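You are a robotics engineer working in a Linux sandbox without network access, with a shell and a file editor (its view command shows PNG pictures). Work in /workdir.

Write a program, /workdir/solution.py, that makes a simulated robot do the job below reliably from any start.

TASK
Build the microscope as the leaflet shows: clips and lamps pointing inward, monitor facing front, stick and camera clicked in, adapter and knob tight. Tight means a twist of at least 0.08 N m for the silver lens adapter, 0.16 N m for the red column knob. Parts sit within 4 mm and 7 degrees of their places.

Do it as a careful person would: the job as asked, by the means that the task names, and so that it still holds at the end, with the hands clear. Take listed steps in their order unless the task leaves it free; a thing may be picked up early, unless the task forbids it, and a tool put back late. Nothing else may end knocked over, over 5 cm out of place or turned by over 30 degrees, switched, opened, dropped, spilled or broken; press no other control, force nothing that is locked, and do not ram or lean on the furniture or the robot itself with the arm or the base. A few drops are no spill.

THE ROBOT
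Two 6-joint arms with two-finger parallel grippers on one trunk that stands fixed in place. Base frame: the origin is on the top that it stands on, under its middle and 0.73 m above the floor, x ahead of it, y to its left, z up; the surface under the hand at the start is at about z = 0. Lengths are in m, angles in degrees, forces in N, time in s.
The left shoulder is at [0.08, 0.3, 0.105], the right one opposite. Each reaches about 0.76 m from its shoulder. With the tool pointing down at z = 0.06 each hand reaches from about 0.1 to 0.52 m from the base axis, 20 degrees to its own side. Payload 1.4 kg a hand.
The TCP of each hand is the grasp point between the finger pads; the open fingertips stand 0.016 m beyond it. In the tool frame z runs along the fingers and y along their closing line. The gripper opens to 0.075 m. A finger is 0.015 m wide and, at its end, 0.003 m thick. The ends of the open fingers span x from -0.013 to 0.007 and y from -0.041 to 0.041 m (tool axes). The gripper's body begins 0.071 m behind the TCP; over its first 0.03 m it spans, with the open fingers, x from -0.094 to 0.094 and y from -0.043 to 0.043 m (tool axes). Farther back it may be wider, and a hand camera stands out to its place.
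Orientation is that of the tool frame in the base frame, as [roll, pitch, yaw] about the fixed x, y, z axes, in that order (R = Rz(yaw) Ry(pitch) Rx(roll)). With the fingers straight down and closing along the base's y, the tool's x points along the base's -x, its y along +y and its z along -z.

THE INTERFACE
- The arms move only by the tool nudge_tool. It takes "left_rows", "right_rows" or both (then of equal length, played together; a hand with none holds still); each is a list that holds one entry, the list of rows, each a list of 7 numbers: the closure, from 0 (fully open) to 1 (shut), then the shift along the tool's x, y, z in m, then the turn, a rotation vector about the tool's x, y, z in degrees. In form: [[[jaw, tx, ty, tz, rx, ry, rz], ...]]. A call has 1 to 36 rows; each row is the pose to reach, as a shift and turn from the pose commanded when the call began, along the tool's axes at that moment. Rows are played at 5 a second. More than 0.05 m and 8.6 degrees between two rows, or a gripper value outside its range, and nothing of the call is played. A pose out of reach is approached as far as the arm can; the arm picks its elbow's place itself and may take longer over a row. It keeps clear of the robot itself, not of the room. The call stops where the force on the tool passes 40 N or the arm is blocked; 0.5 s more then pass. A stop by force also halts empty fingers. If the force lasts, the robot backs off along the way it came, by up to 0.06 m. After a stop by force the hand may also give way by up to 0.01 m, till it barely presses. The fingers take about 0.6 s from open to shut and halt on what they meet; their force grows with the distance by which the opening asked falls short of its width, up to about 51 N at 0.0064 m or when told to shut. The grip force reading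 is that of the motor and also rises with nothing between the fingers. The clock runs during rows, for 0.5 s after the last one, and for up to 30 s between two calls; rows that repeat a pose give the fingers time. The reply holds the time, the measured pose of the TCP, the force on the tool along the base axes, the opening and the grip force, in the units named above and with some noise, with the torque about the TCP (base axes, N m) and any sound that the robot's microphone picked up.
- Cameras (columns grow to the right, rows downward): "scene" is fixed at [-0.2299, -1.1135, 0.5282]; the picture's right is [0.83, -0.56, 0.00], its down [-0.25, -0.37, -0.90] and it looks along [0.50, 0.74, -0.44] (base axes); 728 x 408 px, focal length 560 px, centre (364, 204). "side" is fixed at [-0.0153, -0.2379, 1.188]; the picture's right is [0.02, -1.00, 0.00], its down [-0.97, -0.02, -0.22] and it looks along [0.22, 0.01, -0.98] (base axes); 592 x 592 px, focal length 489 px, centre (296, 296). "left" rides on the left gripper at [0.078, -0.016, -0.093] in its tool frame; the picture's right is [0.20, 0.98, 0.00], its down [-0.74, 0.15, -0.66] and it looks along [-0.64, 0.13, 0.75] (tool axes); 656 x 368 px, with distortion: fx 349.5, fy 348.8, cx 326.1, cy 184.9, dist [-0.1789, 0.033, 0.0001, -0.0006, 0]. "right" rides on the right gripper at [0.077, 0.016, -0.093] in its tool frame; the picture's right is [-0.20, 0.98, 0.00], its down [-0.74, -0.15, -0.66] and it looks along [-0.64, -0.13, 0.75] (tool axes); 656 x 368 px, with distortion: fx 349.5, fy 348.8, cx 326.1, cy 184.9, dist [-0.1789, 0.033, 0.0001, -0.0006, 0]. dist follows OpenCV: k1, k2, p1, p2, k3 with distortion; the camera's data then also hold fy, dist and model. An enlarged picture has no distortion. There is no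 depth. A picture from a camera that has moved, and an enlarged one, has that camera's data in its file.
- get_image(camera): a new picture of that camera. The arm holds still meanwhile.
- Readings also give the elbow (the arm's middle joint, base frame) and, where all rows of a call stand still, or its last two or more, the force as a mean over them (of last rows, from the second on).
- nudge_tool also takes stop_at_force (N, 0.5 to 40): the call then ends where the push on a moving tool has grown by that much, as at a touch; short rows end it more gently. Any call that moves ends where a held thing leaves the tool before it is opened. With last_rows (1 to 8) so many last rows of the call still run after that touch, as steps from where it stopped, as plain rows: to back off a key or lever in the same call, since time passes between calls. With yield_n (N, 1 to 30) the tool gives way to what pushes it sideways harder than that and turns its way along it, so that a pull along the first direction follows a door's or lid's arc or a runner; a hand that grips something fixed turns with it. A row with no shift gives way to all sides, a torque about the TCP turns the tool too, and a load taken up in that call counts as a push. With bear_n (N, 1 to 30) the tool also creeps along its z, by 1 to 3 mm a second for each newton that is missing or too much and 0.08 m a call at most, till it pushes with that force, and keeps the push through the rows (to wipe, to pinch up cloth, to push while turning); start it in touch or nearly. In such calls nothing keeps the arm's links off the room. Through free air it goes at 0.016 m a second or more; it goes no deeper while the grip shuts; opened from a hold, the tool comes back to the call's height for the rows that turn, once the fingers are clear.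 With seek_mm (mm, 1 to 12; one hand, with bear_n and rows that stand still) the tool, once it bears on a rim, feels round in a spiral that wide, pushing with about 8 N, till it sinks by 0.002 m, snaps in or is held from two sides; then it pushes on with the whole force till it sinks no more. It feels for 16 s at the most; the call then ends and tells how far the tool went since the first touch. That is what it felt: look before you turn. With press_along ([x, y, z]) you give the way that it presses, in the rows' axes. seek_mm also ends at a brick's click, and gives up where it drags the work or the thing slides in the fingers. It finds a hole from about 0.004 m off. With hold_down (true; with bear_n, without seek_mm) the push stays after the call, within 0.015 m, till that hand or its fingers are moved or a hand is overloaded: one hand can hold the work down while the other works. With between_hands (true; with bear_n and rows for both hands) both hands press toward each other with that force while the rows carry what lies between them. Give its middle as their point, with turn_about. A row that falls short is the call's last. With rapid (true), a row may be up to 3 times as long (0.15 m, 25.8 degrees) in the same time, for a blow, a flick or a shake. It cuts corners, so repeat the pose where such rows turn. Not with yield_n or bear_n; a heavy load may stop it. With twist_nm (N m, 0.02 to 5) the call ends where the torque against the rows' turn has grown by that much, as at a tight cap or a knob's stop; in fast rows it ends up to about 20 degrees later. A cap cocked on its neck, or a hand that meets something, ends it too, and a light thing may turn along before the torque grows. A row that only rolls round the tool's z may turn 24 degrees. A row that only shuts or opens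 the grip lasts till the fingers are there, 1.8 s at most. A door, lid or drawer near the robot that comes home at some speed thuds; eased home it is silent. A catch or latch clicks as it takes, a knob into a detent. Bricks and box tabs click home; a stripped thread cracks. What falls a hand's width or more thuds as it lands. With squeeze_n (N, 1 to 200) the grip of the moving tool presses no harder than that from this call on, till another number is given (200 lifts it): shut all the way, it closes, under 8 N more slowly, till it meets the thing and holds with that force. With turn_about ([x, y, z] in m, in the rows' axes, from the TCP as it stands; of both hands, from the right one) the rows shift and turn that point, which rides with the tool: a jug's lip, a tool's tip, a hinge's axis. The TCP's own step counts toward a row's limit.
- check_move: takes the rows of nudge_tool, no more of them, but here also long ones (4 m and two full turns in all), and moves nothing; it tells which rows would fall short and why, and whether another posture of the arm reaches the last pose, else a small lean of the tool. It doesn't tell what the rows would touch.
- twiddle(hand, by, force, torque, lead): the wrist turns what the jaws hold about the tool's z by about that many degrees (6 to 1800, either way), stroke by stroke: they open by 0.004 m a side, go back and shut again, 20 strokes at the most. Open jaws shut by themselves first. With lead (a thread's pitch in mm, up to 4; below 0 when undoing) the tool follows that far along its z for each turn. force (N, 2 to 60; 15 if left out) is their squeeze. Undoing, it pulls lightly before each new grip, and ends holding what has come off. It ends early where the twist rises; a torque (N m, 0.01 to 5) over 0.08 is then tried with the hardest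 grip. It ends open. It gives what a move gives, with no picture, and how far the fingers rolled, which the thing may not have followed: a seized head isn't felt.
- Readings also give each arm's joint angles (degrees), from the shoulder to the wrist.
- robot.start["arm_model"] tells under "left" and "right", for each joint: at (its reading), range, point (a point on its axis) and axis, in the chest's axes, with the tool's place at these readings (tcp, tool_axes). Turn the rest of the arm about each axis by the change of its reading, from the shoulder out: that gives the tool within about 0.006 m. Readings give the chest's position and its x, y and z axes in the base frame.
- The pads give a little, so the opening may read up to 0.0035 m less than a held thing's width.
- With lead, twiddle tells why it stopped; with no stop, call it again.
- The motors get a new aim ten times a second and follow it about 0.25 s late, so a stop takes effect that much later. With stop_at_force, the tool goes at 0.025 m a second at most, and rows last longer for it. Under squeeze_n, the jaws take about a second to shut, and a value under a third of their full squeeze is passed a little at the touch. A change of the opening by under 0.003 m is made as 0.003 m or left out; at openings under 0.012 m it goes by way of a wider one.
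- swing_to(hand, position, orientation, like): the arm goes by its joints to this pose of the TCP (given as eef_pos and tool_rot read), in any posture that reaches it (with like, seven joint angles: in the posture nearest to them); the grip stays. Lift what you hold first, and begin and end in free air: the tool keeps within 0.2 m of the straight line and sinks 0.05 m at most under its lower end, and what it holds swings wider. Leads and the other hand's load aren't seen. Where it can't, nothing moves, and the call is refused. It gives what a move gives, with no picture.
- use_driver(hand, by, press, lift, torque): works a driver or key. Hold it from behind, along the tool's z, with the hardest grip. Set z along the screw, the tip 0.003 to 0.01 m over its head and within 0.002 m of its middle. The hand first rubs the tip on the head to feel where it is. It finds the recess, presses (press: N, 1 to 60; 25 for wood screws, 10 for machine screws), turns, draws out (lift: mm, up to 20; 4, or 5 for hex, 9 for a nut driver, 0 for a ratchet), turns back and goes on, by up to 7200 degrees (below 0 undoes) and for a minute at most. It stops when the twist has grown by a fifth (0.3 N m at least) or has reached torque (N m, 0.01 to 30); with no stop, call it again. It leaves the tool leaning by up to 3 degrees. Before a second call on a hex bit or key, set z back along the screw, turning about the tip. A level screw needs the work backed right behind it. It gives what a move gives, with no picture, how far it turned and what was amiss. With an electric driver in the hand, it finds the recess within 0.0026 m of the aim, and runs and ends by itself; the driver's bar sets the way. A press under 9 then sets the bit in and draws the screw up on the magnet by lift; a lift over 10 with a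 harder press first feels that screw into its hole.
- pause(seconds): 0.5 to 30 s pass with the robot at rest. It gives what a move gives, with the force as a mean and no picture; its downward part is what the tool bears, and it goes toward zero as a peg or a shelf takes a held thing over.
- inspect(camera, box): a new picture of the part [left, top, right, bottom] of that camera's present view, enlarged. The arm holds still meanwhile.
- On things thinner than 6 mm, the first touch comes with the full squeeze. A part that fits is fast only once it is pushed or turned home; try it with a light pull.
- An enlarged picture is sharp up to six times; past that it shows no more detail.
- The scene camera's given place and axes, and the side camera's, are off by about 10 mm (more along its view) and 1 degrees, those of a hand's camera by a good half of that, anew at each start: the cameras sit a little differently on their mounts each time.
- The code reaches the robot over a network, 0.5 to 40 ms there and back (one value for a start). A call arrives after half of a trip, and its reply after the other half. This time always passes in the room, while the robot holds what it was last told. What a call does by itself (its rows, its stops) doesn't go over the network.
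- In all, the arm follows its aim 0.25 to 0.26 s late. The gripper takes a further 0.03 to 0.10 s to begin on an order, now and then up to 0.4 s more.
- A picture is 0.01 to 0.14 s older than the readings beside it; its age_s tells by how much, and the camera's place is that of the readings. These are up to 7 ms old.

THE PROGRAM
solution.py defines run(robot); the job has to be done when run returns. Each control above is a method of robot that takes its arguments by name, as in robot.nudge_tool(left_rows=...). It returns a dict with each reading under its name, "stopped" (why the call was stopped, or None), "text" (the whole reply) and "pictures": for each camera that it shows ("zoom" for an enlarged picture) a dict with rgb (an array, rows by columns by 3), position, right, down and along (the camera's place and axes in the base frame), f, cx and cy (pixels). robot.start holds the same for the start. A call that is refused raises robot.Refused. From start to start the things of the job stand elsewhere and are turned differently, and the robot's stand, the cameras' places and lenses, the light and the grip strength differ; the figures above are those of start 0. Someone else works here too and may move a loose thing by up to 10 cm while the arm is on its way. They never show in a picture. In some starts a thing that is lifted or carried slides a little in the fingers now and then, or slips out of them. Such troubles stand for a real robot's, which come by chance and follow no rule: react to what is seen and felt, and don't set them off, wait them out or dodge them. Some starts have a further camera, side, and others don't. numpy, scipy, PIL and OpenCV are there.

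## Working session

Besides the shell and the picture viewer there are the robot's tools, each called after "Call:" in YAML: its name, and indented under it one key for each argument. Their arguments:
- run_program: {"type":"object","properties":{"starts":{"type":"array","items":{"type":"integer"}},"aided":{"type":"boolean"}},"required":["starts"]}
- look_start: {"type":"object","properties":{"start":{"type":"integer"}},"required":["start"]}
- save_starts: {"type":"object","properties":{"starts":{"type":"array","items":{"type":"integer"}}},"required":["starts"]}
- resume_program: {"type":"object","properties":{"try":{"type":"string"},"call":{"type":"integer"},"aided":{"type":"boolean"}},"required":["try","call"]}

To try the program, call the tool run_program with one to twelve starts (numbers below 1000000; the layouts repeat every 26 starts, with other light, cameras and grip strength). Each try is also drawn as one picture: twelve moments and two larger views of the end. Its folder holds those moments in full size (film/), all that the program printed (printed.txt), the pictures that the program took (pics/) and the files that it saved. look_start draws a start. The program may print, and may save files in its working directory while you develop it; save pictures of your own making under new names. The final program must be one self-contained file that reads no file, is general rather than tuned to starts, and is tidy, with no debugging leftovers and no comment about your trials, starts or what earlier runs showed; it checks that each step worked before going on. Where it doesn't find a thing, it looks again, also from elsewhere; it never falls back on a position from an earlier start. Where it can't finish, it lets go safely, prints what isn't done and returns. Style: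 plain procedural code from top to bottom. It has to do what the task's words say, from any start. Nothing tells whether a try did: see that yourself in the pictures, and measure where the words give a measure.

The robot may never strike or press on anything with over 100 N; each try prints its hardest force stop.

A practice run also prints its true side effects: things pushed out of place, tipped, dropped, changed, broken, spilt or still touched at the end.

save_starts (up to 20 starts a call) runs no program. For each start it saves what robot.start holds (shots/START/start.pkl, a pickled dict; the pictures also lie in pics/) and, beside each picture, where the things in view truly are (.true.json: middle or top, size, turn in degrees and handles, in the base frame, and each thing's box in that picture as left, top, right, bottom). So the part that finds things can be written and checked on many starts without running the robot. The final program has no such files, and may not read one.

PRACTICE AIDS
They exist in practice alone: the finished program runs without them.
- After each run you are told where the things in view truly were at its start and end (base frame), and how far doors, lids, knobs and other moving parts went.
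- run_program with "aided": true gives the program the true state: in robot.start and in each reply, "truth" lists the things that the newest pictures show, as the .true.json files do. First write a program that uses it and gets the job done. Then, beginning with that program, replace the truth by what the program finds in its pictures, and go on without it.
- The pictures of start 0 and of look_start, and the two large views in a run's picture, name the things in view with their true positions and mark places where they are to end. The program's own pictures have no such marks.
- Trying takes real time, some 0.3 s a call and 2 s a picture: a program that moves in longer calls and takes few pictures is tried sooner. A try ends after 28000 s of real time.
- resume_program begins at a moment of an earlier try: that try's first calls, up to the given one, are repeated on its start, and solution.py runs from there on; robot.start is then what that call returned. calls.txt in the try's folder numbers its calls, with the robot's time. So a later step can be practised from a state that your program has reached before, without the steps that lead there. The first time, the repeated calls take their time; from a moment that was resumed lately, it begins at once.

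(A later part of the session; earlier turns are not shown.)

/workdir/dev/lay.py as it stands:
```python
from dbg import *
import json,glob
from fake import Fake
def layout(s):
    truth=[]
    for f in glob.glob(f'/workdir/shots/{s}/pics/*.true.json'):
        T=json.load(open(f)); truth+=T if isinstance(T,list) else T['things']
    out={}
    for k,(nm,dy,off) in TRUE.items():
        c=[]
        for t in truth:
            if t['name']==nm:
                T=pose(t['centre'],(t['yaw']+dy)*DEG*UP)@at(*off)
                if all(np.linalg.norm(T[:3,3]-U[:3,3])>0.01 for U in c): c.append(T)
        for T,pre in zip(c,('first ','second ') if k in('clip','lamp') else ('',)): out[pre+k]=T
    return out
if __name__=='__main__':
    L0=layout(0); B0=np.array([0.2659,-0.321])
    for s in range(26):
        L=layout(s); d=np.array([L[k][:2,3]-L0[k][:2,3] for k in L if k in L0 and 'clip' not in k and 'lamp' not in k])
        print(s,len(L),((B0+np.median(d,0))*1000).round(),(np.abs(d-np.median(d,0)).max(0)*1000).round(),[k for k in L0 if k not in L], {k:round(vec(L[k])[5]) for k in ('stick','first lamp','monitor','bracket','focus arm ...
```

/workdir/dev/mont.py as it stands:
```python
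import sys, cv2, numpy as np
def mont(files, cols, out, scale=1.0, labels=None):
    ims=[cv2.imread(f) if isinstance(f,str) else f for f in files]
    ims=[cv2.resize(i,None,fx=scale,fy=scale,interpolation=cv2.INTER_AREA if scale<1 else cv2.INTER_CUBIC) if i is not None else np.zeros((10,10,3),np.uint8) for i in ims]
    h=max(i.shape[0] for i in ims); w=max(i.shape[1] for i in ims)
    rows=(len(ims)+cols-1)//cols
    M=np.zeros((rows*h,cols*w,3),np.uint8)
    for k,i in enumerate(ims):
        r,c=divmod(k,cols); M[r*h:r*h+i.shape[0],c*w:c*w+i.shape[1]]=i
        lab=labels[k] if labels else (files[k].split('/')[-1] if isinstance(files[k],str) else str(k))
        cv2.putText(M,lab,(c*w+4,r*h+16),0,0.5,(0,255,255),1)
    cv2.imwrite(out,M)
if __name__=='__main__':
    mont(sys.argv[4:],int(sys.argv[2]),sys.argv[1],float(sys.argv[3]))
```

```bash
cd /workdir; cat src/70_look.py
```

```text
# ---------------------------------------------------------------------------------------------------
# Looking: pictures, calibration and the search for the parts
# ---------------------------------------------------------------------------------------------------

def picture_pose(picture):
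    axes = np.array([picture["right"], picture["down"], picture["along"]]).T
    return pose(picture["position"], Rotation.from_matrix(axes).as_rotvec())


def camera_pose(arm, joints):
    return tool_pose(arm, joints) @ arm.mount


def photograph(arm, points):
    """An enlarged picture from the hand's camera that takes in the points."""
    lens = arm.lens
    size = np.array(lens["rgb"].shape[1::-1])
    C = apply(inv(camera_pose(arm, arm.joints)), points)
    xy = np.clip(C[:, :2] / np.maximum(C[:, 2:], 0.02), -1.2, 1.2)
    r2 = (xy ** 2).sum(1, keepdims=True)
    pixels = xy * (1 + lens["dist"][0] * r2 + lens["dist"][1] * r2 ** 2) * lens["f"] + (lens["cx"], lens["cy"])
    low, high = np.clip(pixels.min(0) - 10, 0, size), np.clip(pixels.max(0) + 10, 0, size)
    half = np.maximum((high - low) / 2, size / 10)
    middle = np.clip((low + high) / 2, half, size - half)
    box = np.r_[middle - half, middle + half].round().astype(int).tolist()
    zoom = arm.job.robot.inspect(camera=arm.hand, box=box)["pictures"]["zoom"]
    read = joints_for(arm.stated, picture_pose(zoom) @ inv(arm.stated.mount))
    return SimpleNamespace(soft=cv2.GaussianBlur(np.asarray(zoom["rgb"], np.float32), (0, 0), 0.7), f=zoom["f"],
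                           centre=np.array([zoom["cx"], zoom["cy"]]) - 0.5, size=np.array(zoom["rgb"].shape[1::-1]),
                           arm=arm, read=read, pose=camera_pose(arm, true_joints(arm, read)), table=arm.table,
                           fingers=finger_shape(arm.opening), robot=robot_balls(arm.job), maps={})


def robot_balls(job):
    return np.vstack([np.column_stack(placed_balls(arm, arm.joints, arm.opening)) for arm in job.arms.values()])


def open_view(pic):
    """Where the picture shows something other than the robot."""
    if "open" not in pic.maps:
        mask = np.ones(pic.size[::-1], np.float32)
        centres = apply(inv(pic.pose), pic.robot[:, :3])
        for centre, radius in zip(centres, pic.robot[:, 3] + 2 * MM):
            if centre[2] > 2.5 * radius and np.abs(centre[:2]).max() < 1.5 * centre[2]:
                cv2.circle(mask, project(pic, centre).astype(int).tolist(), int(radius * pic.f / centre[2]), 0, -1)
        pic.maps["open"] = mask
    return pic.maps["open"]


def occluders(pic, name, T):
    """The fingers and the known things that may hide a thing at T, the latter set low to spare edges that rest on them."""
    job = pic.arm.job
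    places = job.places | {part: T @ place for part, place in CONTENTS.get(name, {}).items() if part not in job.taken}
    if pic.arm.load:
        places[pic.arm.load.name] = pic.pose @ inv(pic.arm.mount) @ pic.arm.load.pose
    target = project(pic, apply(inv(pic.pose) @ T, shape_of(name).corners))
    things = [(pic.fingers, inv(pic.arm.mount), 0.7 * MM)]
    for other, place in places.items():
        S, seen = shape_of(other), inv(pic.pose) @ place
        pixels = project(pic, apply(seen, S.corners))
        if other != name and S.visible and (pixels.min(0) < target.max(0)).all() and (pixels.max(0) > target.min(0)).all():
            things.append((S, inv(pic.pose) @ raised(place, -2 * MM), 0.5 * MM))
    return things


def measure(pic, name, guess, cover):
    """The pose of a thing near a guess, the share of its edges met, and the information gained."""
    T, score, info = fit(pic, shape_of(name), inv(pic.pose) @ guess, cover, occluders(pic, name, guess), pic.arm.job.rng)
    return pic.pose @ T, score, info


def viewpoints(arm, target, near, far):
    """Safe joints from which the camera sees a point from above, clear of the fingers and of the arm."""
    low, high = (0, 0.1, 0, near, 10 * DEG, -0.3), (2 * np.pi, 58 * DEG, 2 * np.pi, far, 16 * DEG, 0.3)
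    around, slant, roll, distance, up, aside = arm.job.rng.uniform(low, high, (12000, 6)).T
    camera = (pose(target, np.outer(around, UP)) @ pose(turn=np.outer(slant, (0, 1, 0)))
              @ pose(np.outer(distance, UP), np.outer(roll, UP)) @ FINGERS_DOWN @ pose(turn=np.c_[-up, aside, 0 * up]))
    joints = joints_for(arm, camera @ inv(arm.mount))
    joints = joints[joint_room(arm, joints) > 5 * DEG]
    joints = joints[swing_is_safe(arm, joints)][:700]
    if len(joints):
        joints = joints[room_at(arm, joints) > 0.019]
        centres, radii = placed_balls(arm, joints, arm.opening)
        sight = np.linspace(camera_pose(arm, joints)[:, :3, 3], target, 12, axis=1)[:, 2:]
        gaps = np.linalg.norm(centres[:, None, :15] - sight[:, :, None], axis=-1) - radii[:15]
        joints = joints[gaps.min((1, 2)) > 0.03]
    return joints


def park(arm):
    if np.abs(arm.joints - PARKED[arm.hand]).max() > 5 * DEG:
        travel(arm, PARKED[arm.hand])


def make_room(arm):
    park(other_arm(arm))


def views_of(job, target, half, count):
    """Wide pictures of a square of the table, from different sides."""
    by_reach = sorted(job.arms.values(), key=lambda a: abs(np.linalg.norm(target - SHOULDERS[a.hand]) - 0.33))
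    for arm, far in zip(by_reach * 2, (0.48, 0.48, 0.7, 0.7)):
        make_room(arm)
        options = viewpoints(arm, target, 0.3, far)
        if len(options) > 5:
            break
    else:
        return []
    set_jaw(arm, 0)
    ways = camera_pose(arm, options)[:, :3, 3] - target
    ways /= np.linalg.norm(ways, axis=1, keepdims=True)
    merit, pics = ways[:, 2].copy(), []
    for _ in range(count):
        best = np.argmax(merit - 0.05 * np.abs(options - arm.joints).max(1))
        travel(arm, options[best])
        pics.append(photograph(arm, target + half * np.array([(1, 1, 0), (1, -1, 0), (-1, 1, 0), (-1, -1, 0)])))
        merit -= np.maximum(0, 0.6 - np.linalg.norm(ways - ways[best], axis=1))
    return pics


def find_mount(arm):
    """Finds how the camera really sits, from its own view of the fingers, and the table's colour in it."""
    for target in ((0.35, 0.1, 0), (0.3, 0.0, 0), (0.4, 0.2, 0)):
        target = np.array(target) * (1, np.sign(SHOULDERS[arm.hand][1]), 1)
        options = viewpoints(arm, target, 0.35, 0.55)
        travel(arm, options[np.abs(options - arm.joints).max(1).argmin()])
        set_jaw(arm, 60)
        pic = photograph(arm, apply(camera_pose(arm, arm.joints), [(-0.8, -0.55, 1), (0.8, 0.5, 1)]))
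        T, score, _ = fit(pic, pic.fingers, inv(arm.stated.mount), spread(6, 0.4), [], arm.job.rng)
        colours = np.log(pic.soft[::4, ::4].reshape(-1, 3) + 4)
        colours = colours[colours.mean(1) > np.percentile(colours.mean(1), 35)]
        green = colours @ (-0.5, 1, -0.5)
        arm.table = np.exp(np.median(colours[green > np.percentile(green, 60)], 0)) - 4
        if score > 0.55:
            arm.mount = arm.seen_mount = inv(T)
            return
    raise Trouble(f"the {arm.hand} camera does not see its fingers")


def calibrate(job):
    """Fits the joints' offsets and give, the cameras' mounts, the arms' feet and the base's place to all views of it."""
    sizes = np.r_[DEG * np.array([0.6, 0.9, 0.9, 3, 3, 3, 0, 0.06, 0.07, 0.2, 0.3, 0.2]), [0.7 * MM] * 3, [0.25 * DEG] * 3,
                  [10 * MM] * 3, 0.3 * DEG, 0.6 * DEG, 0]
    start = job.places["base"]

    def misfit(x):
        job.places["base"], out = start @ at(20 * x[0], 20 * x[1], 0, 2 * x[2]), [0.01 * x[:3], x[3:]]
        for arm, v in zip(job.arms.values(), x[3:].reshape(2, -1) * sizes):
            arm.offsets, arm.give, arm.mount = v[:6], GIVE + v[6:12], from_vector(v[12:18]) @ arm.seen_mount
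            arm.foot = arm.stated.foot @ from_vector(v[18:])
            gap = tool_pose(arm, true_joints(arm, HOME)) - tool_pose(arm.stated, HOME)
            out.append(gap[:3, 3] / (2 * MM, 2 * MM, 4 * MM))
            if arm.sightings:
                read, seen, weight = map(np.array, zip(*arm.sightings))
                error = to_vector(inv(camera_pose(arm, true_joints(arm, read)) @ seen) @ job.places["base"])
                out.append((weight @ error[..., None]).ravel())
        return np.concatenate(out)

    job.calibration = least_squares(misfit, np.r_[0, 0, 0, job.calibration[3:]], loss="soft_l1", f_scale=2, max_nfev=12).x
    misfit(job.calibration)
    for arm in job.arms.values():
        arm.joints = true_joints(arm, arm.read)


def note_sighting(pic, T, info):
    seen = inv(pic.pose) @ T
    cover = 4 * inv(info + inv(spread(30, 10))) + spread(0.3, 0.12, inv(seen) @ inv(pic.arm.mount)) + spread(0.3, 0.05)
    pic.arm.sightings.append((pic.read, seen, np.linalg.cholesky(inv(cover)).T))
    calibrate(pic.arm.job)


def likely_poses(pics, name, middle, half, yaws, rest=np.eye(4)):
    """The best places on the table for a thing, by its colours in all pictures and by other colours around it."""
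    cell, pad = 3 * MM, 50
    xs, ys = (m + cell * np.arange(-int(h / cell) - pad, int(h / cell) + pad) for m, h in zip(middle, half))
    layers = {}

    def layer(colour, level):
        if (colour, level) not in layers:
            grid = np.stack(np.broadcast_arrays(xs[:, None], ys, 0.012 * level + 0.003), -1).astype(np.float32)
            total, weight = 0, 0.2
            for pic in pics:
                key = (level, *middle, *half)
                if key not in pic.maps:
                    pic.maps[key] = project(pic, apply(inv(pic.pose), grid)).astype(np.float32)
                seen = cv2.remap(open_view(pic), pic.maps[key], None, cv2.INTER_NEAREST)
                total = total + seen * cv2.remap(colour_map(pic, colour), pic.maps[key], None, cv2.INTER_LINEAR)
                weight = weight + seen
            layers[colour, level] = total / weight
        return layers[colour, level]

    S = shape_of(name)
    corners, inside = apply(rest, S.corners), apply(rest, S.inside)
    angles = np.arange(24) * np.pi / 12
    ways = np.c_[np.cos(angles), np.sin(angles), 0 * angles]
    body = inside.mean(0) * (1, 1, 0)
    halo = body + ways * (((corners - body) @ ways.T).max(0) + 4 * MM)[:, None]
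    probes = [(inside, S.colours, 1 / len(inside)), (halo, ["any"] * len(halo), -1 / len(halo))]
    for part, place in CONTENTS.get(name, {}).items():
        if part not in pics[0].arm.job.taken:
            probes.append((apply(place, shape_of(part).inside), shape_of(part).colours, 0.15 / len(shape_of(part).inside)))
    merit = np.zeros((len(yaws), len(xs) - 2 * pad, len(ys) - 2 * pad), np.float32)
    for plane, yaw in zip(merit, yaws):
        for points, colours, weight in probes:
            for (x, y, z), colour in zip(apply(at(yaw=yaw), points), colours):
                i, j = np.clip([pad + round(x / cell), pad + round(y / cell)], 0, 2 * pad)
                plane += weight * layer(colour, int(max(z, 0) / 0.012))[i:i + plane.shape[0], j:j + plane.shape[1]]
    found = []
    while len(found) < 40 and merit.max() > 0.15:
        k, i, j = np.unravel_index(merit.argmax(), merit.shape)
        found.append((pose((xs[i + pad], ys[j + pad], 0), yaws[k] * DEG * UP) @ rest, float(merit[k, i, j])))
        alike = np.abs((np.array(yaws) - yaws[k] + 180) % 360 - 180) < 100
        merit[alike, max(0, i - 6):i + 7, max(0, j - 6):j + 7] = -1
    return found


def find_base(job):
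    """Looks along the table until the base is seen, then calibrates each arm on it from many postures."""
    for x, y in ((0.3, -0.22), (0.3, 0.05), (0.3, 0.25), (0.3, -0.4), (0.3, -0.1)) * 2:
        for pic in views_of(job, np.array([x, y, 0]), 0.22, 1):
            guesses = likely_poses([pic], "base", (x, y), (0.12, 0.2), range(-20, 21, 5))[:2]
            fits = [measure(pic, "base", T, spread((8, 8, 12), (2.5, 2.5, 4))) for T, _ in guesses]
            T, score, info = max(fits, key=lambda f: f[1], default=(None, 0, None))
            if score > 0.45:
                job.places["base"] = pose(T[:3, 3] * (1, 1, 0), to_vector(T)[5] * UP)
                note_sighting(pic, T, info)
        if "base" in job.places:
            break
    else:
        raise Trouble("the base was not found")
    del job.places["anything"]
    for arm in (pic.arm, *[other for other in job.arms.values() if other is not pic.arm]):
        make_room(arm)
        set_jaw(arm, 0)
        base = job.places["surroundings"] = job.places["loose parts"] = job.places["base"]
        options = viewpoints(arm, apply(base, [(0.01, 0, 0.04)])[0], 0.24, 0.44)
        apart = np.minimum(np.linalg.norm(options - arm.joints, axis=1), 1)
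        for count in range(min(14, len(options))):
            best = np.argmax(apart - 0.25 * np.abs(options - arm.joints).max(1))
            distance = np.linalg.norm(options - options[best], axis=1)
            apart = distance if count == 0 else np.minimum(apart, distance)
            travel(arm, options[best])
            base, doubt = job.places["base"], max(0.25, 0.7 ** len(arm.sightings))
            pic = photograph(arm, apply(base, 1.1 * SHAPES["base"].corners))
            T, score, info = measure(pic, "base", base, spread(14 * doubt, 3 * doubt, inv(base) @ pic.pose))
            if score > 0.45:
                note_sighting(pic, T, info)
        if len(arm.sightings) < 6:
            raise Trouble(f"the {arm.hand} arm could not be calibrated")
    job.places["surroundings"] = job.places["loose parts"] = job.places["base"]


def overlaps(job, name, T):
    """Whether a thing at T would stand in something that is known."""
    inside = apply(T, shape_of(name).inside)
    return any(distances(apply(inv(place), inside), shape_of(other).solids).min() < -3 * MM for other, place in job.places.items()
               if other not in (name, "loose parts", "surroundings", *CONTENTS.get(name, ())))


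def confirm(pics, name, guess):
    """Fits a thing in the three pictures that show it best; gives its mean pose and the mean share of edges met."""
    S = shape_of(name)
    shown = []
    for pic in pics:
        points = apply(inv(pic.pose) @ guess, S.corners)
        share = np.mean(in_frame(pic, points) * sample(pic, open_view(pic), points))
        shown.append(share ** 4 * pic.f / abs(points[:, 2].mean()) if share > 0.6 else 0)
    pics = [pics[i] for i in np.argsort(shown)[-3:] if shown[i]]
    T, score, _ = max((measure(pic, name, guess, spread((6, 6, 1.5), (0.5, 0.5, 12))) for pic in pics),
                      key=lambda f: f[1], default=(guess, 0, None))
    if score < 0.3:
        return T, score / 2
    fits = [measure(pic, name, T, spread((2.5, 2.5, 1), (0.5, 0.5, 2))) for pic in pics]
    scores = np.array([f[1] for f in fits]) + 1e-3
    return T @ from_vector(np.average([to_vector(inv(T) @ f[0]) for f in fits], 0, scores ** 4)), scores.mean()


def spot(job, pics, name, middle, half):
    """Looks for a loose thing in pictures of a part of the table, and notes its place. Tells whether it was found."""
    turn = PARTS[kind_of(name)].turn
    yaws = to_vector(job.places["base"])[5] / DEG + (np.arange(-turn / 2, turn / 2, 7.5) if turn else np.zeros(1))
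    guesses = [(T, merit) for T, merit in likely_poses(pics, name, middle, half, yaws) if not overlaps(job, name, T)]
    fits = [(*confirm(pics, name, T), merit) for T, merit in guesses[:10] if merit > guesses[0][1] - 0.25]
    T, score, merit = max(fits, key=lambda f: f[1] + 0.5 * f[2], default=(None, 0, 0))
    if score < 0.3:
        return False
    job.places[name] = T
    for part, place in CONTENTS.get(name, {}).items():
        if part not in job.taken:
            job.places[part] = T @ place
    return True


def survey(job):
    """Finds all loose things on the table round the base."""
    base, pics = job.places["base"], []
    for shift in (0, 0.04, -0.04):
        for y, x in ((0.34, -0.07), (0.34, 0.16), (0.15, 0.16), (0.15, -0.07), (-0.22, -0.07), (-0.22, 0.16),
                     (-0.44, 0.16), (-0.44, -0.07)):
            pics += views_of(job, apply(base, [(x + shift, y + shift, 0)])[0], 0.135, 2)
        for name in LOOSE:
            if name not in job.places:
                spot(job, pics, name, base[:2, 3] + (0.04, -0.06), (0.28, 0.5))
        if all(name in job.places for name in LOOSE):
            del job.places["loose parts"]
            return
    raise Trouble("not found: " + ", ".join(name for name in LOOSE if name not in job.places))


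def find_again(job, name):
    """Looks for a loose thing round its last place, and then farther afield."""
    last = job.places.pop(name)[:3, 3] * (1, 1, 0)
    job.places["loose parts"] = job.places["base"]
    pics = []
    for half, shifts in ((0.13, [(0, 0)]), (0.25, product((-0.1, 0.1), repeat=2))):
        for shift in shifts:
            pics += views_of(job, last + (*shift, 0), 0.15, 3)
        if spot(job, pics, name, last[:2], (half, half)):
            del job.places["loose parts"]
            return
    raise Trouble(f"the {name} was not found again")


def begin(robot):
    job = SimpleNamespace(robot=robot, rng=np.random.default_rng(0), arms={}, calibration=np.zeros(51), taken=[], done=[],
                          places={"fixtures": np.eye(4), "anything": np.eye(4)})
    for hand in SHOULDERS:
        lens = robot.start["pictures"][hand]
        mount = inv(read_pose(robot.start, hand)) @ picture_pose(lens)
        stated = SimpleNamespace(foot=pose(SHOULDERS[hand]), mount=mount)
        job.arms[hand] = SimpleNamespace(job=job, hand=hand, lens=lens, stated=stated, foot=stated.foot, seen_mount=mount,
                                         mount=mount, offsets=np.zeros(6), give=GIVE, sightings=[],
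                                         table=np.full(3, 128.0), lead=np.zeros(6), jaw=FULL_OPENING, load=None)
    take_readings(job, robot.start)
    return job
```

```bash
cd /workdir; cat src/80_plan.py src/90_hands.py src/95_build.py
```

```text
# ---------------------------------------------------------------------------------------------------
# Choosing grasps that lead from where a part lies to where it goes
# ---------------------------------------------------------------------------------------------------

PAD = MM * np.array([-2, 0, 7])                                   # the spot of the fingers that pinches
TIPS = MM * np.array([(5.7, 0, 15.7), (-7.5, 0, 15.7)])
BACK = pose(np.outer([0, -0.017, -0.035], UP))                    # the way in and out along the fingers
WIDER = 16                                                        # opening beyond a part's width, to come round it
LOOSER = 10                                                       # the same, to leave it
EXTRA_MOVE = 0.45                                                 # cost of handing a part over or putting it down
YAWS = np.array([at(yaw=yaw) for yaw in range(0, 360, 15)])


def symmetries(name):
    return YAWS[::PARTS[kind_of(name)].turn // 15 or 1]


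def above_floor(T, floor=0):
    return raised(T, np.maximum(0, floor + 2 * MM - apply(T, TIPS)[..., 2].min(-1)))


def hand_balls(hand, width, grip):
    """Centres and radii of the balls round an open hand on its way in to a grip."""
    balls = arm_balls(hand, width + WIDER)
    balls = balls[balls[:, 0] == 6]
    return apply(grip @ BACK[::2], balls[:, 1:4]).reshape(-1, 3), np.tile(balls[:, 4], 2)


def grips_for(name, hand):
    """The ways to hold a part: tool poses in its frame, the widths pinched and a cost for being second best."""
    found = []
    for cost, width, points, azimuths in PARTS[kind_of(name)].pinches:
        for point, azimuth, tilt in product(points, azimuths, range(-102, 103, 6)):
            grip = above_floor(at(*point, azimuth - 90) @ pose(turn=(0, tilt * DEG, 0)) @ FINGERS_DOWN @ pose(-PAD))
            centres, radii = hand_balls(hand, width, grip)
            if (distances(centres, shape_of(name).solids) - radii).min() > 4 * MM:
                found.append((grip, width, cost + 0.001 * abs(tilt) + 0.05 * (tilt > 0)))
    poses, widths, costs = map(np.array, zip(*found))
    return SimpleNamespace(poses=poses, widths=widths, costs=costs)


def strain_of(ease):
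    return np.where(ease > 0.1, 1.5 * (1 - np.minimum(ease, 1)) ** 2, np.inf)


def strain(arm, tools, openings, lift, places):
    """How hard it is to come in to tool poses and lift from them: 0 with room to spare, infinite if it cannot be done."""
    poses = np.concatenate([tools[..., None, :, :] @ BACK, raised(tools[..., None, :, :], lift * np.array([0.3, 0.6, 1]))], -3)
    joints = joints_for(arm, poses)
    ease = np.where(swing_is_safe(arm, joints), joint_room(arm, joints) / (8 * DEG), -1).min(-1)
    for opening in np.unique(openings):
        some = (ease > 0.1) & (openings == opening)
        if some.any():
            ease[some] = np.minimum(ease[some], clearance(arm, joints[some], opening, places, enough=5 * MM).min(-1) / (5 * MM))
    return strain_of(ease)


def strain_on_table(arm, rests, grips, places):
    tools = above_floor(rests[:, None] @ grips.poses)
    return np.where(np.abs(tools[..., 2, 1]) < 0.25, strain(arm, tools, grips.widths + WIDER, 0.03, places), np.inf)


def strain_at_goal(arm, goals, grips, widths, depth, stroke, places):
    """The strain at each of the goals' turns, counting the stroke of a screwed part on from there."""
    each = strain(arm, goals[:, None] @ grips, widths + LOOSER, depth + 4 * MM, places)
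    return np.max([np.roll(each, step, 0) for step in range(1 + stroke // 15)], 0)


def free_spots(name, spots, places):
    """Those of the spots that leave room all round a part."""
    radius = np.linalg.norm(shape_of(name).corners[:, :2], axis=1).max()
    room = [distances(apply(inv(T), spots + 0.01 * UP), shape_of(other).solids) for other, T in places.items()
            if other != "fixtures"]
    return spots[np.min(room, 0) > radius + 0.02]


def plan_passes(job, name, grips, costs, places):
    """For each hand and grip, the least cost of going on by handing the part over in the air, and how that is done."""
    spots = free_spots(name, job.rng.uniform((0.26, -0.15, 0.12), (0.42, 0.15, 0.24), (600, 3)), places)[:200]
    meetings = pose(spots, job.rng.normal(size=spots.shape) * 0.3) @ YAWS[job.rng.integers(len(YAWS), size=len(spots))]
    passes = {}
    for giver, taker in permutations(job.arms.values()):
        give, take, after = grips[giver.hand], grips[taker.hand], costs[taker.hand]
        best, how = passes[giver.hand] = np.full(len(give.poses), np.inf), [None] * len(give.poses)
        if np.isinf(after.min()):
            continue
        giving = np.full((len(meetings), len(best)), np.nan)
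        hands = [hand_balls(giver.hand, width, grip) for width, grip in zip(give.widths, give.poses)]
        for j, turn in product(np.argsort(after)[:16], symmetries(name)[::max(1, len(symmetries(name)) // 4)]):
            grip, width = turn @ take.poses[j], take.widths[j]
            receiving = strain(taker, meetings @ grip, np.full(len(meetings), width + WIDER), 0.02, places)
            new = (receiving < 0.3) & np.isnan(giving[:, 0])
            giving[new] = strain(giver, meetings[new, None] @ give.poses, give.widths + WIDER, 0.02, places)
            both = np.nan_to_num(giving, nan=np.inf, posinf=np.inf) + receiving[:, None]
            centres, radii = hand_balls(taker.hand, width, grip)
            for i in np.flatnonzero(both.min(0) + after[j] < best):
                gap = (cdist(hands[i][0], centres) - hands[i][1][:, None] - radii).min()
                cost = both[:, i].min() + after[j] + strain_of(gap / (10 * MM))
                if cost < best[i]:
                    best[i] = cost
                    how[i] = SimpleNamespace(arm=taker, grip=grip, width=width, place=meetings[both[:, i].argmin()])
    return passes


def plan_moves(job, name, goal, depth, stroke):
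    """How to take a part so that it can come down by depth into its goal and be turned there by stroke.

    Where no one grasp does well, the plan has a hand-over, or a better place on the table to take it from."""
    places = {other: T for other, T in job.places.items() if other != name}
    turns = symmetries(name)
    grips = {hand: grips_for(name, hand) for hand in job.arms}
    taking = {hand: strain_on_table(job.arms[hand], job.places[name] @ turns, g, places) + g.costs / 5
              for hand, g in grips.items()}
    onward = {hand: strain_at_goal(job.arms[hand], goal @ turns, g.poses, g.widths, depth, stroke, places).min(0) + g.costs
              for hand, g in grips.items()}

    def cheapest(hand, after, receivers=None, rests=None):
        costs = taking[hand] + after
        turn, i = np.unravel_index(costs.argmin(), costs.shape)
        return SimpleNamespace(cost=costs.min(), arm=job.arms[hand], place=job.places[name] @ turns[turn],
                               grip=grips[hand].poses[i], width=grips[hand].widths[i],
                               receiver=receivers and receivers[i], rest=None if rests is None else rests[i])

    plans = [cheapest(hand, onward[hand]) for hand in grips]
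    if min(plan.cost for plan in plans) > 0.2 + EXTRA_MOVE:
        passes = plan_passes(job, name, grips, onward, places)
        for hand, (costs, receivers) in passes.items():
            plans.append(cheapest(hand, costs + EXTRA_MOVE, receivers))
            onward[hand] = np.minimum(onward[hand], costs + EXTRA_MOVE)
        spots = free_spots(name, job.rng.uniform((0.2, -0.6, 0), (0.42, 0.6, 0), (200, 3)), places)
        for spot in spots[:10] if shape_of(name).corners[:, 2].min() > -MM else ():
            if min(plan.cost for plan in plans) < 0.3 + min(costs.min() for costs in onward.values()) + EXTRA_MOVE:
                break
            rests = (pose(spot) @ YAWS).reshape(len(turns), -1, 4, 4)
            there = {hand: strain_on_table(job.arms[hand], rests.reshape(-1, 4, 4), g, places).reshape(*rests.shape[:2], -1)
                     for hand, g in grips.items()}
            after = np.min([(there[hand] + onward[hand] + grips[hand].costs / 5).min((0, 2)) for hand in grips], 0)
            for hand in grips:
                costs = (there[hand] + after[:, None]).reshape(len(YAWS), -1)
                plans.append(cheapest(hand, costs.min(0) + EXTRA_MOVE, rests=(pose(spot) @ YAWS)[costs.argmin(0)]))
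    return min(plans, key=lambda plan: plan.cost)


# ---------------------------------------------------------------------------------------------------
# Taking parts, passing them on and putting them down
# ---------------------------------------------------------------------------------------------------

def doubt(arm, guess, shift, turn):
    """Covariance of a pose from its own deviations and from those of the camera that looks at it."""
    return spread(shift, turn) + spread(1.5, 0.35, inv(guess) @ camera_pose(arm, arm.joints))


def sight(arm, name, guess, cover):
    """The pose of a thing in a new picture, and the share of its edges met."""
    return measure(photograph(arm, apply(guess, shape_of(name).corners)), name, guess, cover)[:2]


def backed(T, distance):
    return T @ pose(-distance * UP)


def come_in(arm, name, place, grip, width, shift, turn):
    """Brings the open hand round a part, looking at it on the way."""
    def aim(back):
        return backed(above_floor(place @ grip, apply(place, shape_of(name).corners)[:, 2].min()), back)

    set_jaw(arm, width + WIDER)
    joints = joints_for(arm, np.array([aim(back) for back in (0.1, 0.07, 0.035)]))
    usable = joint_room(arm, joints) > 0
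    usable[usable] = room_at(arm, joints[usable]) > 4 * MM
    travel(arm, joints[0 if usable.all() else 1 if usable[1:].all() else 2])
    for back in (0.035, 0):
        place, score = sight(arm, name, place, doubt(arm, place, shift, turn))
        if score < 0.3:
            raise Trouble(f"the {name} is not where it was")
        glide(arm, aim(back), within=None if back else 1.2)


def close_on(arm, name, grip, width):
    set_jaw(arm, 0)
    if not width - 4.5 < arm.opening < width + 2:
        raise Trouble(f"the {name} is not between the fingers")
    arm.load = SimpleNamespace(name=name, grip=grip, width=width, pose=inv(grip))
    see_load(arm)


def see_load(arm):
    """Finds how the part sits in the fingers. It can only slide along their faces."""
    load = arm.load
    if arm.opening < load.width - 4.5:
        raise Trouble(f"the {load.name} slipped out")
    guess = from_vector(to_vector(load.pose @ load.grip) * (1, 0, 1, 0, 1, 0)) @ inv(load.grip)
    T, score = sight(arm, load.name, tool(arm) @ guess, spread((2.5, 0.4, 2.5), (0.4, 3, 0.4), inv(guess) @ pose(PAD)))
    if score < 0.3:
        raise Trouble(f"the {load.name} is not seen in the fingers")
    load.pose = inv(tool(arm)) @ T
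    arm.job.places[load.name] = T


def let_go(arm):
    """Opens the fingers and draws them back."""
    load, arm.load = arm.load, None
    arm.job.places[load.name] = tool(arm) @ load.pose
    set_jaw(arm, load.width + LOOSER)
    glide(arm, backed(tool(arm), 0.035))


def take(job, name, plan):
    arm = plan.arm
    make_room(arm)
    come_in(arm, name, plan.place, plan.grip, plan.width, (3, 3, 1), (0.3, 0.3, 3))
    close_on(arm, name, plan.grip, plan.width)
    job.taken.append(name)
    glide(arm, raised(tool(arm), 0.03), step=0.005)
    see_load(arm)


def hand_over(giver, receiver):
    name, taker = giver.load.name, receiver.arm
    travel(giver, joints_for(giver, receiver.place @ inv(giver.load.pose)))
    see_load(giver)
    come_in(taker, name, giver.job.places[name], receiver.grip, receiver.width, 2.5, 1)
    close_on(taker, name, receiver.grip, receiver.width)
    let_go(giver)
    see_load(taker)
    park(giver)


def press(arm, force, rows=10):
    """Lets the tool sink straight down until it pushes with a force."""
    here, below = tool_pose(arm.stated, read_joints(arm, joints_for(arm, raised(tool(arm), np.array([0, -0.01])))))
    way = (inv(here) @ below)[:3, 3]
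    row = [1 - arm.jaw / FULL_OPENING, 0, 0, 0, 0, 0, 0]
    arm.lead = np.zeros(6)
    return send(arm, [row] * rows, bear_n=force, press_along=(way / np.linalg.norm(way)).tolist())


def put_down(arm, rest):
    travel(arm, joints_for(arm, raised(rest, 0.03) @ inv(arm.load.pose)))
    see_load(arm)
    glide(arm, raised(rest, 3 * MM) @ inv(arm.load.pose))
    press(arm, 3)
    let_go(arm)


# ---------------------------------------------------------------------------------------------------
# Putting parts in
# ---------------------------------------------------------------------------------------------------

def see_seat(arm, parent, seat):
    """The seat's pose as the hand's camera finds it from here."""
    guess = arm.job.places[parent]
    near = apply(guess @ seat, 0.08 * np.array(list(product((-1, 1), repeat=3))))
    pic = photograph(arm, np.vstack([near, apply(guess, shape_of(parent).corners)]))
    T, score, _ = measure(pic, parent, guess, doubt(arm, guess, 0.5, 0.1 if parent == "base" else 0.7))
    return (T if score > 0.3 else guess) @ seat


def line_up(arm, parent, seat, height):
    """Holds the part at a height over its seat, correcting by sight. Gives the seat's pose."""
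    for _ in range(4):
        see_load(arm)
        goal = see_seat(arm, parent, seat)
        aim = raised(goal, height) @ inv(arm.load.pose)
        miss = to_vector(inv(raised(goal, height)) @ tool(arm) @ arm.load.pose)
        if np.linalg.norm(miss * [1, 1, 0.5, 0.06, 0.06, 0.06]) < 2.5 * MM:
            break
        glide(arm, aim, within=1.2)
    return goal


def height_over(arm, goal):
    return (inv(goal) @ tool(arm) @ arm.load.pose)[2, 3]


def sweep(arm, entry, width):
    """Lowers the part lightly on the rim and wipes it across in a zigzag, the way that the arm gives, so it drops in."""
    give = compliance(arm, entry[:3, 3])[:, 2]
    along = give * (1, 1, 0) / np.hypot(*give[:2])
    slide = min(1, np.hypot(*give[:2]) / give[2]) * 2 * MM
    count = np.arange(36)
    ahead = np.interp(count, (2, 32), (-width - slide, width - slide))
    aside = width * np.sin(count * np.pi / 2) * (count > 2) * (count < 34)
    down = np.interp(count, (0, 2, 7, 35), (-2, 0, 3, 4.5)) * MM
    shifts = np.outer(ahead, along) + np.outer(aside, np.cross(UP, along)) - np.outer(down, UP)
    play(arm, joints_for(arm, pose(shifts) @ entry @ inv(arm.load.pose)))


def best_turn(arm, goal, depth, stroke):
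    """The turn of the held part in its seat that suits the arm best."""
    turns = symmetries(arm.load.name)
    costs = strain_at_goal(arm, goal @ turns, inv(arm.load.pose)[None], np.array([arm.load.width]), depth, stroke, obstacles(arm))
    return turns[costs[:, 0].argmin()]


def move_to_height(arm, goal, height, **options):
    """Moves the part straight up or down to a height over its seat."""
    return play(arm, straight_line(arm, raised(tool(arm), height - height_over(arm, goal)), 0.004), **options)


def engage(arm, parent, seat, depth, sunk):
    """Gets the part's end into its seat. Gives the seat's pose."""
    for yaw in (0, 0, 1, -1, 0, 2, -2, 0):
        goal = line_up(arm, parent, seat, depth + 3 * MM)
        sweep(arm, raised(goal, depth) @ at(yaw=0.6 * yaw), (2.2 + 0.4 * abs(yaw)) * MM)
        move_to_height(arm, goal, depth - sunk - 2.5 * MM)
        if height_over(arm, goal) < depth - sunk:
            return goal
        move_to_height(arm, goal, depth + 5 * MM)
    raise Trouble(f"the {arm.load.name} does not go in")


def insert(arm, parent, seat, depth, stroke):
    job = arm.job
    seat = seat @ best_turn(arm, job.places[parent] @ seat, depth, stroke)
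    travel(arm, joints_for(arm, raised(job.places[parent] @ seat, depth + 5 * MM) @ inv(arm.load.pose)))
    goal = engage(arm, parent, seat, depth, 3 * MM)
    move_to_height(arm, goal, -2 * MM, **({"stop_at_force": 20} if depth > 0.03 else {}))
    if kind_of(arm.load.name) in ("stick", "camera"):
        for force in (12, 17, 22, 28):
            if press(arm, force).get("heard"):
                break
        else:
            raise Trouble(f"the {arm.load.name} does not click in")
    return seat, goal
# ---------------------------------------------------------------------------------------------------
# The build
# ---------------------------------------------------------------------------------------------------

def fetch(job, kind, goal, depth, stroke):
    """Gets a part of this kind into a hand that can put it in. Gives that arm."""
    for _ in range(4):
        names = [name for name in job.places if kind_of(name) == kind and name not in job.done]
        plan, name = min(((plan_moves(job, name, goal, depth, stroke), name) for name in names), key=lambda p: p[0].cost)
        if np.isinf(plan.cost):
            break
        try:
            take(job, name, plan)
        except Trouble:
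            rise(plan.arm, 0.2)
            find_again(job, name)
            continue
        if plan.rest is not None:
            put_down(plan.arm, plan.rest)
        elif plan.receiver:
            hand_over(plan.arm, plan.receiver)
            return plan.receiver.arm
        else:
            return plan.arm
    raise Trouble(f"no grasp leads the {kind} to its seat")
```

```bash
cd /workdir; cat dev/dbg.py; cat dev/build.sh; cat dev/sub.py; cat dev/p1.py; ls dev
```

```text
"""dev helpers: logging hooks, drawing, state save/restore"""
import os; os.environ.setdefault('OPENBLAS_NUM_THREADS','1'); os.environ.setdefault('OMP_NUM_THREADS','1')
import sys,time,pickle,copy,traceback
sys.path.insert(0,'/workdir/dev')
import micro as m
from micro import *
from mont import mont
np.set_printoptions(precision=3,suppress=True,linewidth=170)
cv2.setNumThreads(1)
def vec(T): return (to_vector(T)*[1000,1000,1000,1/DEG,1/DEG,1/DEG]).round(2)
def draw(pic,items,scale=1.0,text=''):
    im=np.clip(pic.soft[...,::-1],0,255).astype(np.uint8); g=np.log(0.5)/np.log(max(0.1,min(0.5,im.mean()/255))); im=(255*(im/255.)**g).astype(np.uint8)
    im=cv2.resize(im,None,fx=scale,fy=scale,interpolation=cv2.INTER_CUBIC)
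    for S,T,others,col in items:
        P,n=visible_edges(pic,S,T,others)
        for x,y in (project(pic,apply(T,P))+0.5)*scale-0.5: cv2.circle(im,(int(x*8),int(y*8)),7,col,-1,cv2.LINE_AA,3)
    cv2.putText(im,text,(4,im.shape[0]-8),0,0.55,(255,0,255),2)
    return im
class Spy:
    def __init__(s,robot,n=0): s._r=robot; s.n=n; s.start=robot.start; s.Refused=robot.Refused; s.last=robot.start; s.truth=robot.start.get('truth'); s.spent=0; s.log=[]; s.zoom=None
    def __getattr__(s,k):
        f=getattr(s._r,k)
        def g(**kw):
            t=time.time(); r=f(**kw); s.spent+=time.time()-t; s.n+=1; s.last=r if k not in('inspect','get_image','check_move') else s.last
            if r.get('truth'): s.truth=r['truth']
            if 'zoom' in (r.get('pictures') or {}): s.zoom=r['pictures']['zoom']
            s.log.append((s.n,k,kw,{a:b for a,b in r.items() if a not in('pictures','arm_model')}))
            extra=[l for l in r.get('text','').split('\n') if l and not l.startswith(('time_s','left_','right_','chest','left joints allow','right joints allow')) and k!='inspect']
            if r.get('stopped') or extra: print(f'   [{s.n}]',str(r.get('stopped') or '').replace('; the commanded pose is now the measured one',''),*extra)
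            return r
        return g
def save(job,name):
    r=job.robot; job.robot=None; pickle.dump((job,r.n),open(name+'.pkl','wb')); job.robot=r; print(f'[{r.n}] saved {name}')
def load(robot,path):
    job,n=pickle.load(open(path,'rb')); job.robot=Spy(robot,n); return job
def slim(pic):
    p=copy.copy(pic); p.maps={}; p.soft=pic.soft.round().astype(np.uint8); p.hand=pic.arm.hand; p.arm=None; return p
PICS=[]; T0=time.time(); OUT=sys.stdout
def tolog(): sys.stdout=open('log.txt','w',buffering=1)
def say(*a): print(*a); print(*a,file=OUT)
def revive(run,state='surveyed'):
    job,n=pickle.load(open(f'/workdir/runs/{run}/{state}.pkl','rb')); P=pickle.load(open(f'/workdir/runs/{run}/pics.pkl','rb'))
    for p in P: p.soft=p.soft.astype(np.float32); p.arm=job.arms[p.hand]
    if len(job.calibration)<51:
        for a in job.arms.values(): a.stated=SimpleNamespace(foot=pose(SHOULDERS[a.hand]),mount=a.stated_mount); a.foot=a.stated.foot
        job.calibration=np.zeros(51); job.taken=[]
        for _ in range(3): calibrate(job)
        for p in P: p.pose=camera_pose(p.arm,true_joints(p.arm,p.read))
    return job,P

def hook(pictures=True):
    os.makedirs('fits',exist_ok=True)
    fit0,photo0,measure0=m.fit,m.photograph,m.measure
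    def photo(arm,points):
        pic=photo0(arm,points); pic.n=arm.job.robot.n; pic.truth=arm.job.robot.truth; pic.load=copy.copy(arm.load); pic.places=dict(arm.job.places); pic.mount=arm.mount; PICS.append(slim(pic)); return pic
    def meas(pic,name,guess,cover):
        T,score,info=measure0(pic,name,guess,cover); d=vec(inv(guess)@T)
        if not getattr(m,'QUIET',False):
            print(f'   [{pic.n}] {pic.arm.hand[0]} {name} {score:.2f} d={d.round(1)}',versus(pic.truth,name,T))
            if pictures:
                o=occluders(pic,name,T); cv2.imwrite(f'fits/{pic.n:04d}_{name.replace(" ","_")}.jpg',draw(pic,[(shape_of(name),inv(pic.pose)@T,o,(0,255,255))],1,f'{pic.n} {name} {score:.2f}'))
        return T,score,info
    m.photograph,m.measure=photo,meas
def finish(job):
    pickle.dump(PICS,open('pics.pkl','wb')); pickle.dump(job.robot.log,open('log.pkl','wb'))
    say('real s',round(time.time()-T0),'in calls',round(job.robot.spent),'cpu',round(time.process_time()),'MB',__import__('resource').getrusage(0).ru_maxrss//1024)
TRUE={'plate':('blue stage plate',0,(0,0,-5)),'clip':('stage clip',0,(-11.4,0,-7)),'long sleeve':('long column sleeve',0,(0,0,-39)),'short sleeve':('short column sleeve',0,(0,0,-23)),
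 'focus arm':('focus arm',90,(49.7,0,-14)),'bracket':('grey monitor bracket',0,(-64.5,0,-11)),'lamp':('spot lamp',0,(-10.5,0,-33)),'stick':('red memory stick',90,(0,0,-13)),
 'lens':('zoom lens',0,(0,0,-46)),'adapter':('silver lens adapter',0,(0,0,-12)),'camera':('blue camera',0,(0,0,-21)),'knob':('red column knob',0,(0,0,-9)),'monitor':('small monitor',90,(0,0,-40))}
def true_pose(truth,name,near):
    k=kind_of(name)
    if k not in TRUE or not truth: return None
    n,dy,off=TRUE[k]; c=[pose(t['centre'],(t['yaw']+dy)*DEG*UP)@at(*off) for t in truth if t['name']==n]
    return min(c,key=lambda T:np.linalg.norm(T[:3,3]-near[:3,3]),default=None)
def versus(truth,name,T):
    W=true_pose(truth,name,T)
    if W is None: return ''
    k=kind_of(name); sym=PARTS[k].turn; d=vec(pose(T[:3,3]-W[:3,3])@pose(turn=to_vector(T@inv(W))[3:]))
    yaw=(np.degrees(np.arctan2(T[1,0],T[0,0])-np.arctan2(W[1,0],W[0,0]))+sym/2)%sym-sym/2 if sym else 0
    return f'err={d[:3].round(1)} tilt={np.degrees(T[:2,2]).round(1)} yaw={yaw:.1f}'
def all_truth(P):
    out={}
    for p in P:
        for t in p.truth or []: out[(t['name'],round(t['centre'][0],2),round(t['centre'][1],2))]=t
    return list(out.values())
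def state(arm,tag=''):
    r=arm.job.robot.last; h=arm.hand
    print(f'   [{arm.job.robot.n}] {tag} {h[0]} tool',vec(tool(arm))[:3],'q',(arm.joints/DEG).round(0),'F',r[h+'_contact_force'],'M',r[h+'_wrist_torque'],'open',round(arm.opening,1),'t',r['time_s'])
def snap(job,tag,cam='scene',box=None):
    r=job.robot.inspect(camera=cam,box=box)['pictures']['zoom'] if box else job.robot.get_image(camera=cam)['pictures'][cam]
    cv2.imwrite(f'fits/{job.robot.n:04d}_{tag}.jpg',np.asarray(r['rgb'])[...,::-1])
def trace(*names):
    for n in names:
        def wrap(f,n=n):
            def g(*a,**k):
                t=time.time(); r=f(*a,**k); arm=next((x for x in a if hasattr(x,'hand')),None)
                if arm: state(arm,n)
                return r
            return g
        setattr(m,n,wrap(getattr(m,n)))
def words(p):
    tilt=lambda g:np.degrees(np.arctan2(g[2,0],-g[2,2]))
    return f'{p.cost:.2f} {p.arm.hand[0]}{-tilt(p.grip):+.0f}'+(f'>{p.receiver.arm.hand[0]}{-tilt(p.receiver.grip):+.0f}' if p.receiver else '')+('_' if p.rest is not None else '')
def steps(job,first,last):
    for i,(kind,parent,seat,depth,turn) in list(enumerate(LEAFLET))[first:last]:
        print('=====',kind); stroke=45 if kind in('adapter','knob') else 0
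        arm=m.fetch(job,kind,job.places[parent]@seat,depth*MM,stroke); name=arm.load.name
        save(job,f'held{i}')
        seat,goal=m.insert(arm,parent,seat,depth*MM,stroke)
        print(kind,'off',vec(inv(goal)@tool(arm)@arm.load.pose))
        m.let_go(arm); job.done.append(name)
        T,s=m.sight(arm,name,job.places[name],spread(1.5,1)); say(job.robot.n,kind,'after',round(s,2),vec(inv(m.see_seat(arm,parent,seat))@T).round(1),versus(job.robot.truth,name,job.places[parent]@seat))
        job.places[name]=job.places[parent]@seat
        save(job,f'done{i}')
def rel(arm,goal): return vec(pose(-goal[:3,3])@tool(arm)@arm.load.pose@inv(pose(turn=to_vector(goal)[3:]))).round(1)
def trace_in():
    s0,h0=m.sweep,m.move_to_height
    def sw(arm,entry,w): s0(arm,entry,w); print(f'   [{arm.job.robot.n}] swept',rel(arm,entry),arm.job.robot.last[arm.hand+'_contact_force'],'q',(arm.joints/DEG).round(0))
    def mh(arm,goal,h,**k): r=h0(arm,goal,h,**k); print(f'   [{arm.job.robot.n}] to {h/MM:.1f}',rel(arm,goal),arm.job.robot.last[arm.hand+'_contact_force']); return r
    m.sweep,m.move_to_height=sw,mh
    p0=m.take
    def tk(job,name,plan): print('   plan',name,words(plan)); return p0(job,name,plan)
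    m.take=tk; trace('press','close_on')
def opening(job):
    for arm in job.arms.values(): rise(arm)
    for arm in job.arms.values():
        make_room(arm); find_mount(arm)
    find_base(job); say('base',vec(job.places['base']))
    m.QUIET=True; survey(job); m.QUIET=False
    truth=all_truth(PICS)
    for n,T in job.places.items(): print(n,vec(T),versus(truth,n,T))
    save(job,'surveyed')
def level_views(job,name,z,count=2,near=0.13,far=0.22,lo=62,hi=88):
    arm=job.arms['right']; target=job.places[name][:3,3]*(1,1,0)+z*MM*UP; set_jaw(arm,75); last=None
    around,slant,roll,distance,up,aside=job.rng.uniform((0,lo*DEG,0,near,8*DEG,-0.3),(2*np.pi,hi*DEG,2*np.pi,far,16*DEG,0.3),(40000,6)).T
    cam=(pose(target,np.outer(around,UP))@pose(turn=np.outer(slant,(0,1,0)))@pose(np.outer(distance,UP),np.outer(roll,UP))@FINGERS_DOWN@pose(turn=np.c_[-up,aside,0*up]))
    q=joints_for(arm,cam@inv(arm.mount)); q=q[joint_room(arm,q)>4*DEG]; q=q[swing_is_safe(arm,q)][:2500]; q=q[room_at(arm,q)>0.012]
    if len(q)==0: return say('no view',name)
    eye=camera_pose(arm,q)[:,:3,3]; way=(eye-target)/np.linalg.norm(eye-target,axis=1)[:,None]; merit=-way[:,2]
    for i in range(len(q)):
        line=np.linspace(eye[i],target,25)
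        for o,T in job.places.items():
            if o not in(name,'holder','stand','fixtures','monitor' if name=='stand' else '') and distances(apply(inv(T),line),shape_of(o).solids).min()<0.015: merit[i]-=1
    for k in range(count):
        b=merit.argmax(); travel(arm,q[b]); pic=m.photograph(arm,apply(job.places[name],1.15*shape_of(name).corners)); PICS[-1].what=name; merit-=np.maximum(0,1-np.linalg.norm(way-way[b],axis=1))
#!/bin/bash
cat /workdir/src/[0-9]*.py > /workdir/dev/micro.py
def sub(p,*pairs):
    p='/workdir/'+p; s=open(p).read()
    for a,b in pairs:
        assert a in s,(p,a); s=s.replace(a,b)
    open(p,'w').write(s)
def between(p,a,b,new):
    """replace text from marker a up to (not including) marker b"""
    p='/workdir/'+p; s=open(p).read(); i=s.index(a); j=s.index(b,i+1) if b else len(s)
    open(p,'w').write(s[:i]+new+s[j:])
from lay import *
BASES=pickle.load(open('/workdir/dev/bases.pkl','rb'))
def scene(s):
    job=begin(Spy(Fake(s))); del job.places['anything']; L=layout(s); job.places['base']=job.places['surroundings']=BASES[s]
    lamps=sorted((L['first lamp'],L['second lamp']),key=lambda T:T[1,3]); L['first lamp'],L['second lamp']=lamps
    job.places.update(L); job.places['holder']=lamps[0]@at(z=-18); job.places['stand']=L['monitor']@at(z=-5)
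    for a in job.arms.values(): a.joints=PARKED[a.hand]
    return job
def words(p):
    tilt=lambda g:np.degrees(np.arctan2(g[2,0],-g[2,2]))
    return f'{p.arm.hand[0]}{-tilt(p.grip):+.0f}'+(f'>{p.receiver.arm.hand[0]}{-tilt(p.receiver.grip):+.0f}' if p.receiver else '')+('_' if p.rest is not None else '')
if __name__=='__main__':
  for s in map(int,sys.argv[1:]):
    job=scene(s); t=time.time(); line=f'{s:2d} '; done=[]
    for kind,parent,seat,depth,turn in LEAFLET:
        goal=job.places[parent]@seat; a=(goal,depth*MM,45 if kind in('adapter','knob') else 0)
        p,name=min(((plan_moves(job,n,*a),n) for n in list(job.places) if kind_of(n)==kind and n not in done),key=lambda c:c[0].cost); done.append(name)
        line+=f'{kind[:3]} {p.cost:.1f} {words(p)}'
        if p.rest is not None and np.isfinite(p.cost): job.places[name]=p.rest; line+=words(plan_moves(job,name,*a))
        line+='|'; job.places[name]=goal
    print(line,round(time.time()-t),flush=True)
__pycache__
bases.pkl
build.sh
c1.py
c2.py
c3.py
c4.py
dbg.py
fake.py
g1.py
g2.py
g3.py
g4.py
k.py
kin0.py
lay.py
lay2.py
m1.py
micro.py
models0.py
mont.py
o1.py
o2.py
o3.py
o4.py
o5.py
o6.py
o7.py
o8.py
p1.py
p2.py
p3.py
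q1.py
r1.py
r2.py
r3.py
r4.py
sample.py
sub.py
t1.py
t2.py
t3.py
t4.py
t5.py
v.py
```

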